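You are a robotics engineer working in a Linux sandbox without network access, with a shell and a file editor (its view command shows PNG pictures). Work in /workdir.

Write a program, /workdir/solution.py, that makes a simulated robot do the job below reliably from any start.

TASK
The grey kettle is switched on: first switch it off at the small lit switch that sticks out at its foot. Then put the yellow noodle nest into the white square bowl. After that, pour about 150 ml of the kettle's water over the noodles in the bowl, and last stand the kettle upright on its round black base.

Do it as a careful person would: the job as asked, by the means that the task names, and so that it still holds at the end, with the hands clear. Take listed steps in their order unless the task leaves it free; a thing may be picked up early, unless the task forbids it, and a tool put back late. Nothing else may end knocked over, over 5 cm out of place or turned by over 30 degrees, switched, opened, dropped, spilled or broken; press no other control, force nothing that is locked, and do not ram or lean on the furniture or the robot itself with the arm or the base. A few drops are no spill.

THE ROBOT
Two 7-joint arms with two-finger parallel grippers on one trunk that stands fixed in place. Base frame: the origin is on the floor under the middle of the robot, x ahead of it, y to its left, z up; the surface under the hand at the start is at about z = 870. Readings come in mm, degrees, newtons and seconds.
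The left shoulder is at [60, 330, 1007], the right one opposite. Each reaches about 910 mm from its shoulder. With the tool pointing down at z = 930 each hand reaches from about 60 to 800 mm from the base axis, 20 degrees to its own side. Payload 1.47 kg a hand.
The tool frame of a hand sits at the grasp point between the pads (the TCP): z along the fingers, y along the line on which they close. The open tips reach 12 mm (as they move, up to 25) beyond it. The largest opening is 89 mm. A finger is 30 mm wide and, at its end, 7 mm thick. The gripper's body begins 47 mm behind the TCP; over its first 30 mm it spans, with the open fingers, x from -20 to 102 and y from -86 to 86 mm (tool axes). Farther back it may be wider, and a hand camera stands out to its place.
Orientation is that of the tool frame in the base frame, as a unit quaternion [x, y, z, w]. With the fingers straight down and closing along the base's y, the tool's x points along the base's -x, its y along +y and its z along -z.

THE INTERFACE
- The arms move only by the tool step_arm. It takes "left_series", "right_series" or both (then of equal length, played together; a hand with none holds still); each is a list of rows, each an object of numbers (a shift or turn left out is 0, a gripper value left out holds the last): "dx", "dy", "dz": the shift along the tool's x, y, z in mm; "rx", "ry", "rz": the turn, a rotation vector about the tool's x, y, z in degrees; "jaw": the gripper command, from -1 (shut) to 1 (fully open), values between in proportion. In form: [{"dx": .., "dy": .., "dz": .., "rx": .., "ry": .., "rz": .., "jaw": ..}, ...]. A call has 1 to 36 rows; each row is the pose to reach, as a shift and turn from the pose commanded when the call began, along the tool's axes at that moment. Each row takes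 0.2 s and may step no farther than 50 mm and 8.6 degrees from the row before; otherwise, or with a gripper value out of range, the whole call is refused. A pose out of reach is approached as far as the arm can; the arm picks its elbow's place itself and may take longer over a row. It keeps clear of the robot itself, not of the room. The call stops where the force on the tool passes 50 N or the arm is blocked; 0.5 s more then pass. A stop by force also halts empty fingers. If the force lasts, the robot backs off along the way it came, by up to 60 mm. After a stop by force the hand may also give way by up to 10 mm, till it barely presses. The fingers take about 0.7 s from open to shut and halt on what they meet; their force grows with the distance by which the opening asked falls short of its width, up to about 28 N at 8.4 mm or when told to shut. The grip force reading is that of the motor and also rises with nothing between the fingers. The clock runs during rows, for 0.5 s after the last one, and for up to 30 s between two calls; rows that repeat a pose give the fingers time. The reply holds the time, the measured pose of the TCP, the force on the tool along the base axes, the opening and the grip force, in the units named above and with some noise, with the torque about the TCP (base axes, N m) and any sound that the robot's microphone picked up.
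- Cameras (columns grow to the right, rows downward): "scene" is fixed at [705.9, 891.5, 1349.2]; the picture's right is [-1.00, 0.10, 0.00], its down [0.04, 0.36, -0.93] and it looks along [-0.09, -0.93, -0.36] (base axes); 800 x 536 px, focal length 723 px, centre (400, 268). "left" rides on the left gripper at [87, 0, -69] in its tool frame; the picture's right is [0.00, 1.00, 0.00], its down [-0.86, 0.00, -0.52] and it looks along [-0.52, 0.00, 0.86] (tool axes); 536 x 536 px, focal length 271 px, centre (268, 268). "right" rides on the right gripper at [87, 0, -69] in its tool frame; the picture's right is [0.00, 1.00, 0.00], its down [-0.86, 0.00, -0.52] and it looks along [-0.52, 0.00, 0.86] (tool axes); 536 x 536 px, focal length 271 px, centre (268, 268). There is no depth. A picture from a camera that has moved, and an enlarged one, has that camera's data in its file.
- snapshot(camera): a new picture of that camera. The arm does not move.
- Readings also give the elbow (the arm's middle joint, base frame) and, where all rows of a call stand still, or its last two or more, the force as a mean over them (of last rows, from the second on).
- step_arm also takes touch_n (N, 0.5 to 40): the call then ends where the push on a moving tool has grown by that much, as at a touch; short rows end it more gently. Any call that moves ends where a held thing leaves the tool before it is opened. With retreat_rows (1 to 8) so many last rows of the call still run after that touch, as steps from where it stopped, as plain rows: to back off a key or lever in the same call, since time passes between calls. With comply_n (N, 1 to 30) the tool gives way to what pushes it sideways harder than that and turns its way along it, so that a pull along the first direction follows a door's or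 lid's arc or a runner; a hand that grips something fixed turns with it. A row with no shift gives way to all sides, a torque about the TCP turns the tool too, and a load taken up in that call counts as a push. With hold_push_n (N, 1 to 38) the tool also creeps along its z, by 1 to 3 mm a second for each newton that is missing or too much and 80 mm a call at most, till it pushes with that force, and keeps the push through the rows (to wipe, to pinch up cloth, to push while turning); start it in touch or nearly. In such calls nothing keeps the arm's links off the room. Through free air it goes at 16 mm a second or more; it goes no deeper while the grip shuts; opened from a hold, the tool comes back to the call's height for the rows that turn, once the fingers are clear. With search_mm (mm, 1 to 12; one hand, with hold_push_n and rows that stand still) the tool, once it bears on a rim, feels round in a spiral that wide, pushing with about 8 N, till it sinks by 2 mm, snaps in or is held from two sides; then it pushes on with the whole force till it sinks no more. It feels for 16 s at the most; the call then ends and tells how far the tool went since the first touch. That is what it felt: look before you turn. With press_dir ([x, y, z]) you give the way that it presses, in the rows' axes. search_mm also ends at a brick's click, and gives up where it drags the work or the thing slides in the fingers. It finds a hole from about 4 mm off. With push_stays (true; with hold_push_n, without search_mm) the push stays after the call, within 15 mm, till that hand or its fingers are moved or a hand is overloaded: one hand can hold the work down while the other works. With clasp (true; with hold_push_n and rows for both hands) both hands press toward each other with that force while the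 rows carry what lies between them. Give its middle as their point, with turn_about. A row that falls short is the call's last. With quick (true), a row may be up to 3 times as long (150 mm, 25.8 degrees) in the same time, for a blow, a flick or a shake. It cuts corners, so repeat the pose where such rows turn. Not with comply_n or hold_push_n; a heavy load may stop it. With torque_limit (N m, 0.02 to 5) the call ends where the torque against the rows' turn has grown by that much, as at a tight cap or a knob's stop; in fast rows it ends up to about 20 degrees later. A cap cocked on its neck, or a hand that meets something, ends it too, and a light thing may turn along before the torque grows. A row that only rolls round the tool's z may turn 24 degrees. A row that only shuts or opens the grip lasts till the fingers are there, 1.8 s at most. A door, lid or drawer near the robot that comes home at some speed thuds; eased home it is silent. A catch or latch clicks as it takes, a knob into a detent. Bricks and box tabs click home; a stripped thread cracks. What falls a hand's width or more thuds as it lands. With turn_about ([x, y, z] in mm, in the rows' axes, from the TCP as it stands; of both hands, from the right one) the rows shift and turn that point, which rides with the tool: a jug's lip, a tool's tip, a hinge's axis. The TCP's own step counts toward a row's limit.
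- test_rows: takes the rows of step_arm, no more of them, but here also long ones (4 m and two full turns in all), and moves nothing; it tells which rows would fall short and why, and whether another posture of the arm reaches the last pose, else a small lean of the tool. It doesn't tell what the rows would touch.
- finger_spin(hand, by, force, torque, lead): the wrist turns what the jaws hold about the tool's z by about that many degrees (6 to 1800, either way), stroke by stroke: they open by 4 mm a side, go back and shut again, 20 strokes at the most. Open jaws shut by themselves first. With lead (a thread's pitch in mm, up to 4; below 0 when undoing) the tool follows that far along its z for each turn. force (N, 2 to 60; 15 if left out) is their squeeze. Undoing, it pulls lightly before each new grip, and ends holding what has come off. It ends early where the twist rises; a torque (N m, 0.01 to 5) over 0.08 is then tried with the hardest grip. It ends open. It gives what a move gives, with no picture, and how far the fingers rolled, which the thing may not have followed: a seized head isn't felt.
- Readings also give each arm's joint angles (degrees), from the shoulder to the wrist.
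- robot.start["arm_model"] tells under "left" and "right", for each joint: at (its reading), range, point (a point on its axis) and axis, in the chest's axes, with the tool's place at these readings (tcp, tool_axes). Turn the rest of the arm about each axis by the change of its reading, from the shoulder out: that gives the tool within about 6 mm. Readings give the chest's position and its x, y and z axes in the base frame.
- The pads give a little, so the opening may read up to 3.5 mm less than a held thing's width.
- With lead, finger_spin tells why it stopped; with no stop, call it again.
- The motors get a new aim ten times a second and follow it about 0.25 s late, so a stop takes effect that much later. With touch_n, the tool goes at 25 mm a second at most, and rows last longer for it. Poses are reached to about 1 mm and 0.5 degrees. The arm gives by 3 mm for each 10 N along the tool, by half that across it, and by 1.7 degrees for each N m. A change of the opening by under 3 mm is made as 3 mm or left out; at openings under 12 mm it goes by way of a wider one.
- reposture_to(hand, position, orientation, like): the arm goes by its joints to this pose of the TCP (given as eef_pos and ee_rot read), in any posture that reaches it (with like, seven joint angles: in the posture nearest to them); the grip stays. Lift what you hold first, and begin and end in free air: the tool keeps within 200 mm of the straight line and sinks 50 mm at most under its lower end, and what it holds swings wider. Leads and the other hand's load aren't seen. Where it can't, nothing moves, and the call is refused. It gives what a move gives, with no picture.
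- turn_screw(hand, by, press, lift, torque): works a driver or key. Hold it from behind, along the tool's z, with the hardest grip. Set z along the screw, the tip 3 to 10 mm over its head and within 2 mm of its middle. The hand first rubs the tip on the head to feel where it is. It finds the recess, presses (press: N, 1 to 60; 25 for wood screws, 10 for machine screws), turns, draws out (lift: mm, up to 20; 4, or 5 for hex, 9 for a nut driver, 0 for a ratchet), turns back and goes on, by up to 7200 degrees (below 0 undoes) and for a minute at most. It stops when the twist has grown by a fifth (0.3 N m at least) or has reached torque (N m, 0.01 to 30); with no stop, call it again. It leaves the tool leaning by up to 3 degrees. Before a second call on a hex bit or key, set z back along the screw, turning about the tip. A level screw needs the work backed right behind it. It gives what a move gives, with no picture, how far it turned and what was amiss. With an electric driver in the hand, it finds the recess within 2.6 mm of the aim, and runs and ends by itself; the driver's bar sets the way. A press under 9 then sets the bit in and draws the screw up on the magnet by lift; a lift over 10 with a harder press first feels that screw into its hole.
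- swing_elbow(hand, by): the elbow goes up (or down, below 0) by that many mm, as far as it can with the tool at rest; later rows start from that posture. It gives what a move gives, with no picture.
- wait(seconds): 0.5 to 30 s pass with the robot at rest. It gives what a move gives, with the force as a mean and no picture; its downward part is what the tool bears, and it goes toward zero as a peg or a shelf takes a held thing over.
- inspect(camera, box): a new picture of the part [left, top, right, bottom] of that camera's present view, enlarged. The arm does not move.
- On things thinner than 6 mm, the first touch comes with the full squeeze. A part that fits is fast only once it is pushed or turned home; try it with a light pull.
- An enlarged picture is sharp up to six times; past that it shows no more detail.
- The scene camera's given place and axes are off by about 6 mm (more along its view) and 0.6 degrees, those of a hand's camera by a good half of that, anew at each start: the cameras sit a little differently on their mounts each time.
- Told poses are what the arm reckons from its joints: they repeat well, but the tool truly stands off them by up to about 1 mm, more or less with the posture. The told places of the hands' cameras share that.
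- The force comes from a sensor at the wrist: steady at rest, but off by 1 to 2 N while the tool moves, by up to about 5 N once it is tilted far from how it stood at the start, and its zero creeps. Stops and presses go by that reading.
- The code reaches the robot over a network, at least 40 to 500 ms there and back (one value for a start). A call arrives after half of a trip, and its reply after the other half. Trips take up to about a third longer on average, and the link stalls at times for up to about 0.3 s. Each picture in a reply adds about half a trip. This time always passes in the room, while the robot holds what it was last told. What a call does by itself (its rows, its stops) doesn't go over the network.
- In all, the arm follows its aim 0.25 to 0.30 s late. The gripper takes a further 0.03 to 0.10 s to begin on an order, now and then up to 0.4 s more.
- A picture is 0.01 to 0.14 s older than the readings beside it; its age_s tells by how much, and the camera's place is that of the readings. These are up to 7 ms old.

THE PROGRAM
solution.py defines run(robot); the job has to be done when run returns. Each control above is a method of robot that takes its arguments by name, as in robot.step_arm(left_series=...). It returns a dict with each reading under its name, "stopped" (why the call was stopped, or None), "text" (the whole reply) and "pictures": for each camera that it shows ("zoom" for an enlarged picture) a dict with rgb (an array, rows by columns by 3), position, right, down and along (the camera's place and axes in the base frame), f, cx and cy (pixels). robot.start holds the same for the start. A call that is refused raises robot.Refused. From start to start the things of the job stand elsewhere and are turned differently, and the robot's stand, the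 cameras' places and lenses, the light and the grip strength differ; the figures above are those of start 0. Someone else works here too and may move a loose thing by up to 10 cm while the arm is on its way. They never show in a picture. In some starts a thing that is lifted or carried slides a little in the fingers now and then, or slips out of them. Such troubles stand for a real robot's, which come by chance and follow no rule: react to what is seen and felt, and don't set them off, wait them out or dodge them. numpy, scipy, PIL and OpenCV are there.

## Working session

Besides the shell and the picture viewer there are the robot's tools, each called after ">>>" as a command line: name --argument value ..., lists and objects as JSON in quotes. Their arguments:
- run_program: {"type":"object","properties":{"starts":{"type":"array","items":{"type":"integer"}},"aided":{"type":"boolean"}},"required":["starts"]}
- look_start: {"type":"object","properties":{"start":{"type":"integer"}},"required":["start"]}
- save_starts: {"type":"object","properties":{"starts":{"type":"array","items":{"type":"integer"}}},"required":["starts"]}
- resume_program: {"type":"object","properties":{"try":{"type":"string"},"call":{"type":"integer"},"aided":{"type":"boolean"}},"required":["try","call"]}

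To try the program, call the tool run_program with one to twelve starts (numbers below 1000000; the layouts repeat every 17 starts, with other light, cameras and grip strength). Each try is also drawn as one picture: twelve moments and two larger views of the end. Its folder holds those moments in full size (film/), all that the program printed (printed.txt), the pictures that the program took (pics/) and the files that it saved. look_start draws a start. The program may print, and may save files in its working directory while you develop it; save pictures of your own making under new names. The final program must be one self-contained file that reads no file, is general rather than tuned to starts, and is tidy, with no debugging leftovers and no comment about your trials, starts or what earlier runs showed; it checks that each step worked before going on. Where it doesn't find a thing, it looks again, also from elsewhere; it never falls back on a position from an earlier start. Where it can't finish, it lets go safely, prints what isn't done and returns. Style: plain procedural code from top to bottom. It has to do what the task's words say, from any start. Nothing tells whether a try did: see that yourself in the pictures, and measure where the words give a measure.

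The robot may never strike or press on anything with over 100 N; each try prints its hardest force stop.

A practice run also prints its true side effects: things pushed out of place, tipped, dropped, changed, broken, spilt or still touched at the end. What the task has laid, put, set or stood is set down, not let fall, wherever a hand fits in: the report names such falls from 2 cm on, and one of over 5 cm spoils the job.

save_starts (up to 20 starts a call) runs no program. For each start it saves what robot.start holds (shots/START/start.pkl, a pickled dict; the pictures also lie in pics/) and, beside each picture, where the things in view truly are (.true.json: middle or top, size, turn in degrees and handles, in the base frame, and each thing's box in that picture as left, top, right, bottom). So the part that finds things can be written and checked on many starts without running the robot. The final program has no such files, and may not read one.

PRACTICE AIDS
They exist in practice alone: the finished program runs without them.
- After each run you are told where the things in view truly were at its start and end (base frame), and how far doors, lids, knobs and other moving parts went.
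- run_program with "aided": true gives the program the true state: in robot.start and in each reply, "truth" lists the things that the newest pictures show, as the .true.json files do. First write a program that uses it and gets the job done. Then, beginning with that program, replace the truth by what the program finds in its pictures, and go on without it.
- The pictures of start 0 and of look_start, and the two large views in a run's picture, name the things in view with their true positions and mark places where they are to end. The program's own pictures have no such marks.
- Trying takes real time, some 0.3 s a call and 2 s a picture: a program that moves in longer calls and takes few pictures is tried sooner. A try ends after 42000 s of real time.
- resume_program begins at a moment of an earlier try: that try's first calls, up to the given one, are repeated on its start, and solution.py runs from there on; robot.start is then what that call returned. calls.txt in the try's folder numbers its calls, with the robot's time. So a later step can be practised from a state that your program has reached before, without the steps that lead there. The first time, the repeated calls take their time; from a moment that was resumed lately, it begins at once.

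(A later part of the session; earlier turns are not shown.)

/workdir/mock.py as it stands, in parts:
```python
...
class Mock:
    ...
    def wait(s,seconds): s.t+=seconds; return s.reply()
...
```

View /workdir/pics/m.png

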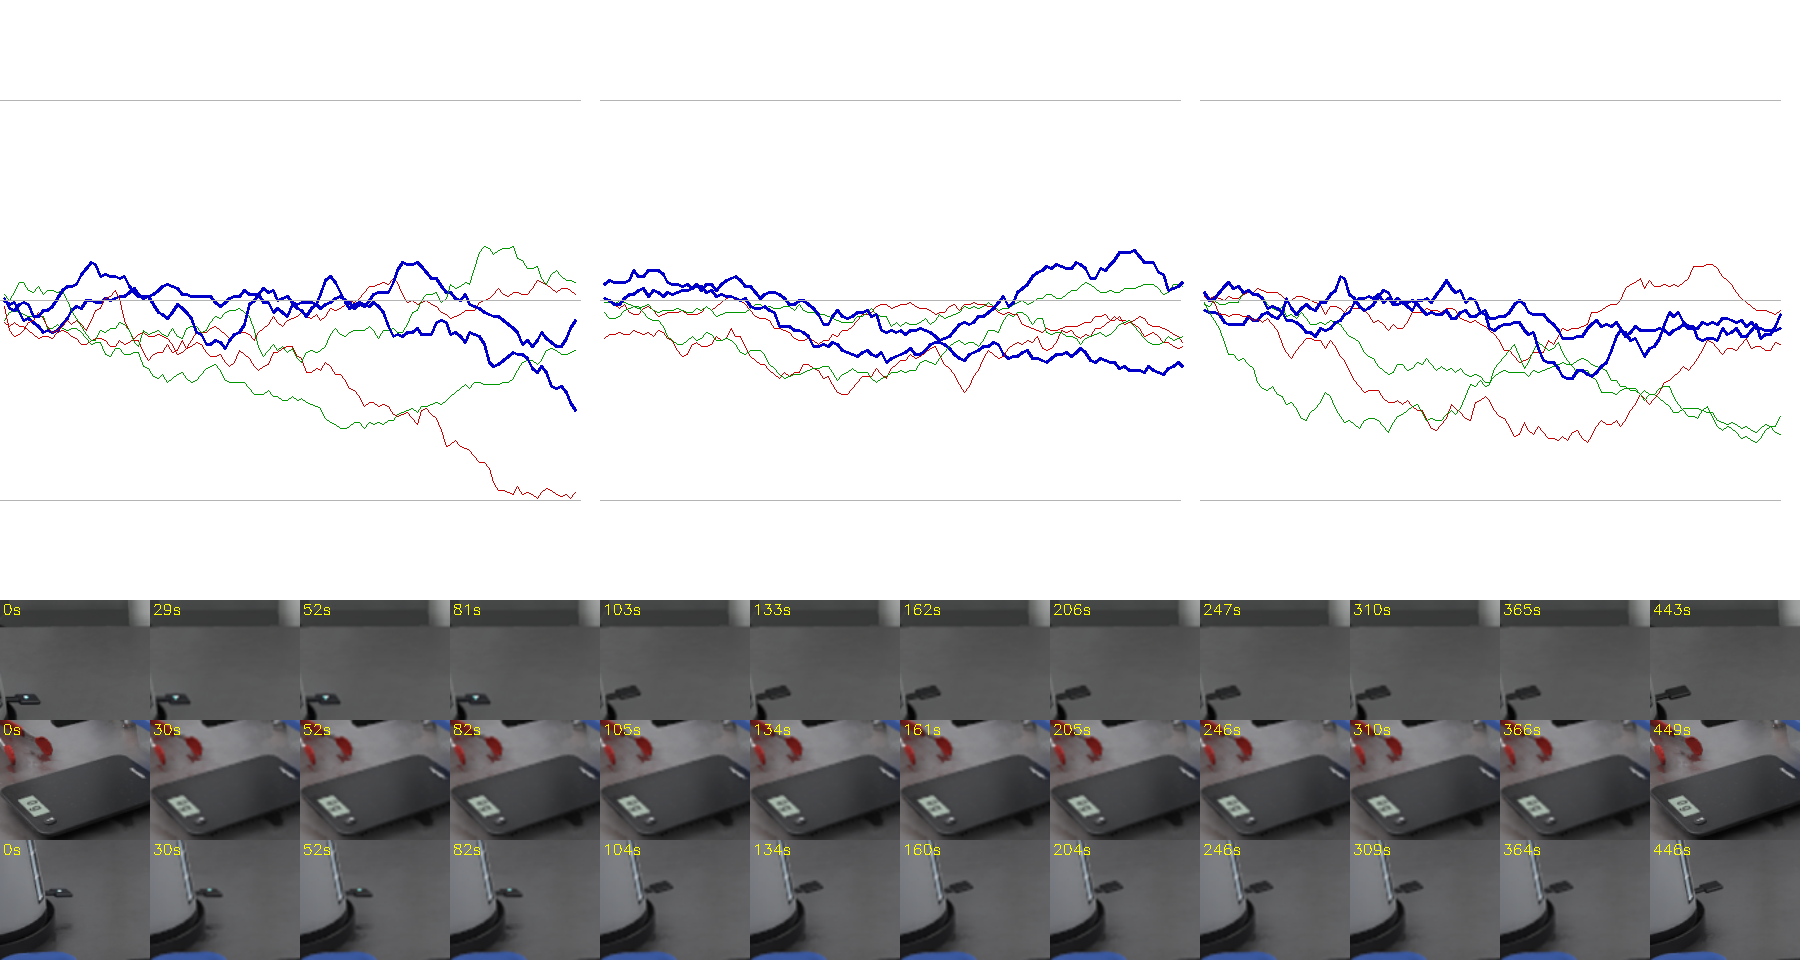

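```bash
cd /workdir
ls runs/019_start3/film runs/016_start10/film; python3 - <<'EOF'
import cv2,numpy as np
def c(f,x,y,r): 
    a=cv2.imread('runs/'+f); print(f,a.shape); return cv2.resize(a[max(0,y-r):y+r,max(0,x-r):x+r],(600,600),interpolation=cv2.INTER_CUBIC)
ims=[c('019_start3/pics/096_left.png',110,115,65),c('019_start3/pics/268_left.png',110,115,65),c('019_start3/pics/322_left.png',110,115,65)]
ims2=[cv2.resize(cv2.imread('runs/016_start10/pics/'+f),(600,600)) for f in ('144_zoom.png','211_zoom.png','220_right.png')]
cv2.imwrite('pics/m.png',np.vstack([np.hstack(ims),np.hstack(ims2)]))
EOF
```

```text
runs/016_start10/film:
00_0s.png
01_21s.png
02_38s.png
03_63s.png
04_85s.png
05_102s.png
06_124s.png
07_148s.png
08_177s.png
09_222s.png
10_264s.png
11_317s.png

runs/019_start3/film:
00_0s.png
01_22s.png
02_47s.png
03_68s.png
04_93s.png
05_121s.png
06_164s.png
07_204s.png
08_254s.png
09_299s.png
10_371s.png
11_442s.png
019_start3/pics/096_left.png (536, 536, 3)
019_start3/pics/268_left.png (536, 536, 3)
019_start3/pics/322_left.png (536, 536, 3)
```

View /workdir/pics/m.png

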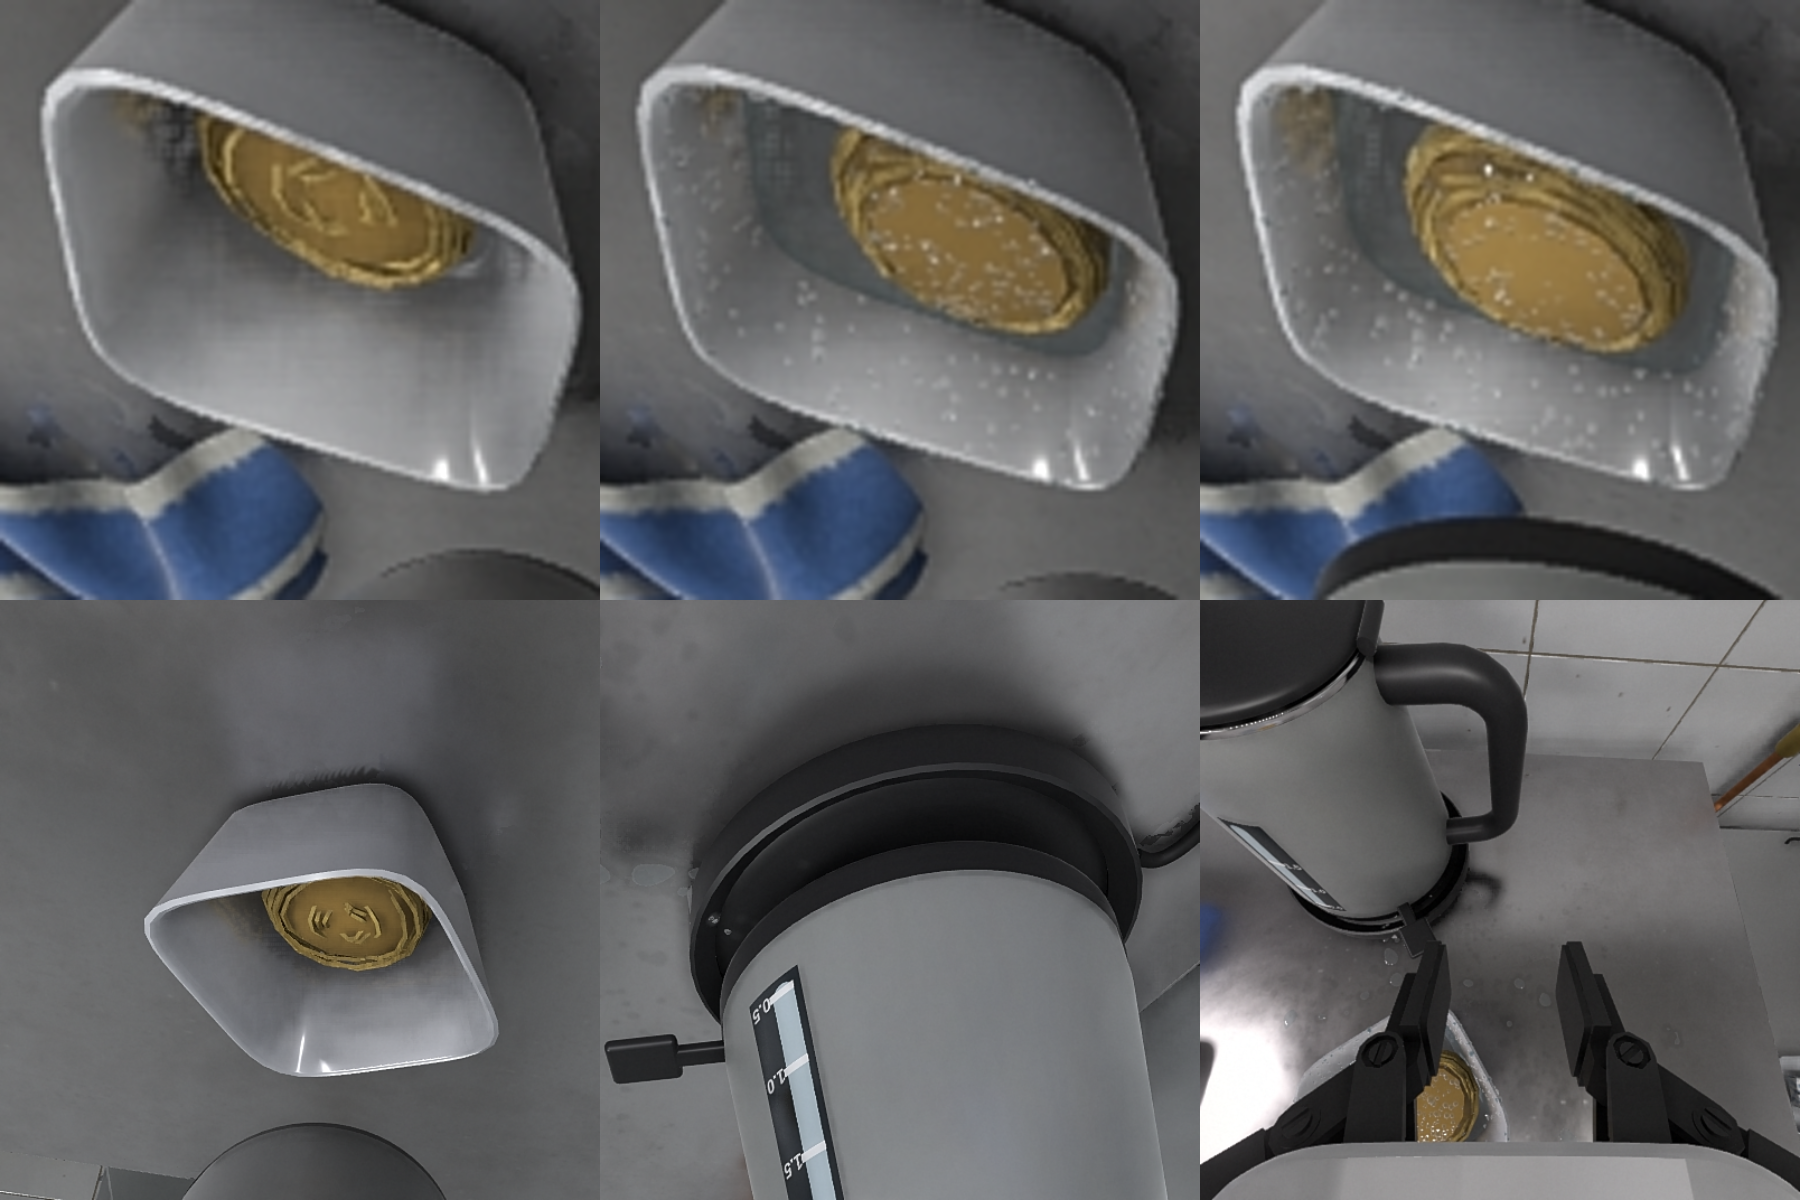

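```bash
cd /workdir && cat > solution.py <<'EOF'
def run(robot):
    while True:
        r=robot.wait(seconds=2)
        now=[t['now'] for t in r['truth'] if t['name']=='kettle switch']
        if (now and now[0]<7) or 'click' in r['text'] or r['time_s']>140: break
    print('OFF at',r['time_s'],now,'click' in r['text'])
EOF
```

```text
(no output)
```

>>> run_program --starts '[2,5,10,12,29]' --aided true

```text
start 2: the program ran to its end; ended at 84 s after 31 calls; force stops 0; side effects: none; picture: runs/021_start2/film.png
truly, at the start (base frame, mm): kettle switch middle [764.0, -57.0, 899.0], turned to 14.0 degrees (shut 0.0, open 14.0); noodle nest middle [344.0, 252.0, 884.0], turned -33.0 degrees; square bowl middle [606.0, -128.0, 904.0], turned 115.0 degrees; kettle middle [860.0, -34.0, 984.0], turned -90.0 degrees; dish cloth middle [332.0, -244.0, 885.0], its own corners [[401.0, -131.0, 871.0], [404.0, -280.0, 874.0], [295.0, -337.0, 872.0], [184.0, -202.0, 866.0]], 40% lying open; kitchen scale tare button middle [484.0, 155.0, 889.0], slid to -0.0 (shut 0.0, open 2.0)
truly, at the end (base frame, mm): kettle switch middle [763.0, -58.0, 908.0], turned to 0.0 degrees (shut 0.0, open 14.0); noodle nest middle [344.0, 252.0, 884.0], turned -33.0 degrees; square bowl middle [606.0, -128.0, 904.0], turned 115.0 degrees; kettle middle [860.0, -34.0, 984.0], turned -90.0 degrees; dish cloth middle [332.0, -244.0, 885.0], its own corners [[401.0, -131.0, 871.0], [404.0, -280.0, 874.0], [295.0, -337.0, 872.0], [184.0, -202.0, 866.0]], 40% lying open; kitchen scale tare button middle [484.0, 155.0, 889.0], slid to -0.0 (shut 0.0, open 2.0)
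truly, parts that move: kettle switch turns from 0 (shut) to 14 (open) degrees: 14 at the start, 0 to 14 on the way, 0 at the end; kitchen scale tare button slides from 0 (shut) to 2 (open) mm: -0 at the start, -0 to -0 on the way, -0 at the end
OFF at 84.2 [0.0] True

start 5: the program ran to its end; ended at 84 s after 32 calls; force stops 0; side effects: none; picture: runs/021_start5/film.png
truly, at the start (base frame, mm): kettle switch middle [764.0, -57.0, 899.0], turned to 14.0 degrees (shut 0.0, open 14.0); noodle nest middle [474.0, 370.0, 884.0], turned -163.0 degrees; square bowl middle [590.0, -140.0, 904.0], turned -139.0 degrees; kettle middle [860.0, -34.0, 984.0], turned -90.0 degrees; dish cloth middle [332.0, -244.0, 885.0], its own corners [[401.0, -131.0, 871.0], [404.0, -280.0, 874.0], [295.0, -337.0, 872.0], [184.0, -202.0, 866.0]], 40% lying open; kitchen scale tare button middle [484.0, 155.0, 889.0], slid to -0.0 (shut 0.0, open 2.0)
truly, at the end (base frame, mm): kettle switch middle [763.0, -58.0, 908.0], turned to 0.0 degrees (shut 0.0, open 14.0); noodle nest middle [474.0, 370.0, 884.0], turned -163.0 degrees; square bowl middle [590.0, -140.0, 904.0], turned -139.0 degrees; kettle middle [860.0, -34.0, 984.0], turned -90.0 degrees; dish cloth middle [332.0, -244.0, 885.0], its own corners [[401.0, -131.0, 871.0], [404.0, -280.0, 874.0], [295.0, -337.0, 872.0], [184.0, -202.0, 866.0]], 40% lying open; kitchen scale tare button middle [484.0, 155.0, 889.0], slid to -0.0 (shut 0.0, open 2.0)
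truly, parts that move: kettle switch turns from 0 (shut) to 14 (open) degrees: 14 at the start, 0 to 14 on the way, 0 at the end; kitchen scale tare button slides from 0 (shut) to 2 (open) mm: -0 at the start, -0 to -0 on the way, -0 at the end
OFF at 84.0 [0.0] True

start 10: the program ran to its end; ended at 85 s after 31 calls; force stops 0; side effects: none; picture: runs/021_start10/film.png
truly, at the start (base frame, mm): kettle switch middle [764.0, -57.0, 899.0], turned to 14.0 degrees (shut 0.0, open 14.0); noodle nest middle [348.0, 64.0, 884.0], turned 147.0 degrees; square bowl middle [644.0, -59.0, 904.0], turned -62.0 degrees; kettle middle [860.0, -34.0, 984.0], turned -90.0 degrees; dish cloth middle [332.0, -244.0, 885.0], its own corners [[401.0, -131.0, 871.0], [404.0, -280.0, 874.0], [295.0, -337.0, 872.0], [184.0, -202.0, 866.0]], 40% lying open; kitchen scale tare button middle [484.0, 155.0, 889.0], slid to -0.0 (shut 0.0, open 2.0)
truly, at the end (base frame, mm): kettle switch middle [763.0, -58.0, 908.0], turned to 0.0 degrees (shut 0.0, open 14.0); noodle nest middle [348.0, 64.0, 884.0], turned 147.0 degrees; square bowl middle [644.0, -59.0, 904.0], turned -62.0 degrees; kettle middle [860.0, -34.0, 984.0], turned -90.0 degrees; dish cloth middle [332.0, -244.0, 885.0], its own corners [[401.0, -131.0, 871.0], [404.0, -280.0, 874.0], [295.0, -337.0, 872.0], [184.0, -202.0, 866.0]], 40% lying open; kitchen scale tare button middle [484.0, 155.0, 889.0], slid to -0.0 (shut 0.0, open 2.0)
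truly, parts that move: kettle switch turns from 0 (shut) to 14 (open) degrees: 14 at the start, 0 to 14 on the way, 0 at the end; kitchen scale tare button slides from 0 (shut) to 2 (open) mm: -0 at the start, -0 to -0 on the way, -0 at the end
OFF at 84.8 [0.0] True

start 12: the program ran to its end; ended at 86 s after 30 calls; force stops 0; side effects: none; picture: runs/021_start12/film.png
truly, at the start (base frame, mm): kettle switch middle [764.0, -107.0, 899.0], turned to 14.0 degrees (shut 0.0, open 14.0); noodle nest middle [239.0, 129.0, 884.0], turned -179.0 degrees; square bowl middle [622.0, -159.0, 904.0], turned 60.0 degrees; kettle middle [860.0, -84.0, 984.0], turned -90.0 degrees; kitchen scale tare button middle [484.0, 105.0, 889.0], slid to -0.0 (shut 0.0, open 2.0); dish cloth middle [332.0, -294.0, 885.0], its own corners [[401.0, -181.0, 871.0], [404.0, -330.0, 874.0], [295.0, -387.0, 872.0], [184.0, -252.0, 866.0]], 40% lying open; kitchen scale middle [570.0, 160.0, 879.0], turned -90.0 degrees
truly, at the end (base frame, mm): kettle switch middle [763.0, -108.0, 908.0], turned to 0.0 degrees (shut 0.0, open 14.0); noodle nest middle [239.0, 129.0, 884.0], turned -179.0 degrees; square bowl middle [622.0, -159.0, 904.0], turned 60.0 degrees; kettle middle [860.0, -84.0, 984.0], turned -90.0 degrees; kitchen scale tare button middle [484.0, 105.0, 889.0], slid to -0.0 (shut 0.0, open 2.0); dish cloth middle [332.0, -294.0, 885.0], its own corners [[401.0, -181.0, 871.0], [404.0, -330.0, 874.0], [295.0, -387.0, 872.0], [184.0, -252.0, 866.0]], 40% lying open; kitchen scale middle [570.0, 160.0, 879.0], turned -90.0 degrees
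truly, parts that move: kettle switch turns from 0 (shut) to 14 (open) degrees: 14 at the start, 0 to 14 on the way, 0 at the end; kitchen scale tare button slides from 0 (shut) to 2 (open) mm: -0 at the start, -0 to -0 on the way, -0 at the end
OFF at 85.3 [0.0] True

start 29: the program ran to its end; ended at 86 s after 33 calls; force stops 0; side effects: none; picture: runs/021_start29/film.png
truly, at the start (base frame, mm): kettle switch middle [764.0, -107.0, 899.0], turned to 14.0 degrees (shut 0.0, open 14.0); noodle nest middle [239.0, 129.0, 884.0], turned -179.0 degrees; square bowl middle [622.0, -159.0, 904.0], turned 60.0 degrees; kettle middle [860.0, -83.0, 984.0], turned -90.0 degrees; dish cloth middle [333.0, -294.0, 885.0], its own corners [[401.0, -181.0, 871.0], [404.0, -330.0, 874.0], [295.0, -387.0, 872.0], [184.0, -252.0, 866.0]], 40% lying open; kitchen scale tare button middle [484.0, 105.0, 889.0], slid to -0.0 (shut 0.0, open 2.0)
truly, at the end (base frame, mm): kettle switch middle [763.0, -108.0, 908.0], turned to 0.0 degrees (shut 0.0, open 14.0); noodle nest middle [239.0, 129.0, 884.0], turned -179.0 degrees; square bowl middle [622.0, -159.0, 904.0], turned 60.0 degrees; kettle middle [860.0, -83.0, 984.0], turned -90.0 degrees; dish cloth middle [333.0, -294.0, 885.0], its own corners [[401.0, -181.0, 871.0], [404.0, -330.0, 874.0], [295.0, -387.0, 872.0], [184.0, -252.0, 866.0]], 40% lying open; kitchen scale tare button middle [484.0, 105.0, 889.0], slid to -0.0 (shut 0.0, open 2.0)
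truly, parts that move: kettle switch turns from 0 (shut) to 14 (open) degrees: 14 at the start, 0 to 14 on the way, 0 at the end; kitchen scale tare button slides from 0 (shut) to 2 (open) mm: -0 at the start, -0 to -0 on the way, -0 at the end
OFF at 85.5 [0.0] True
```

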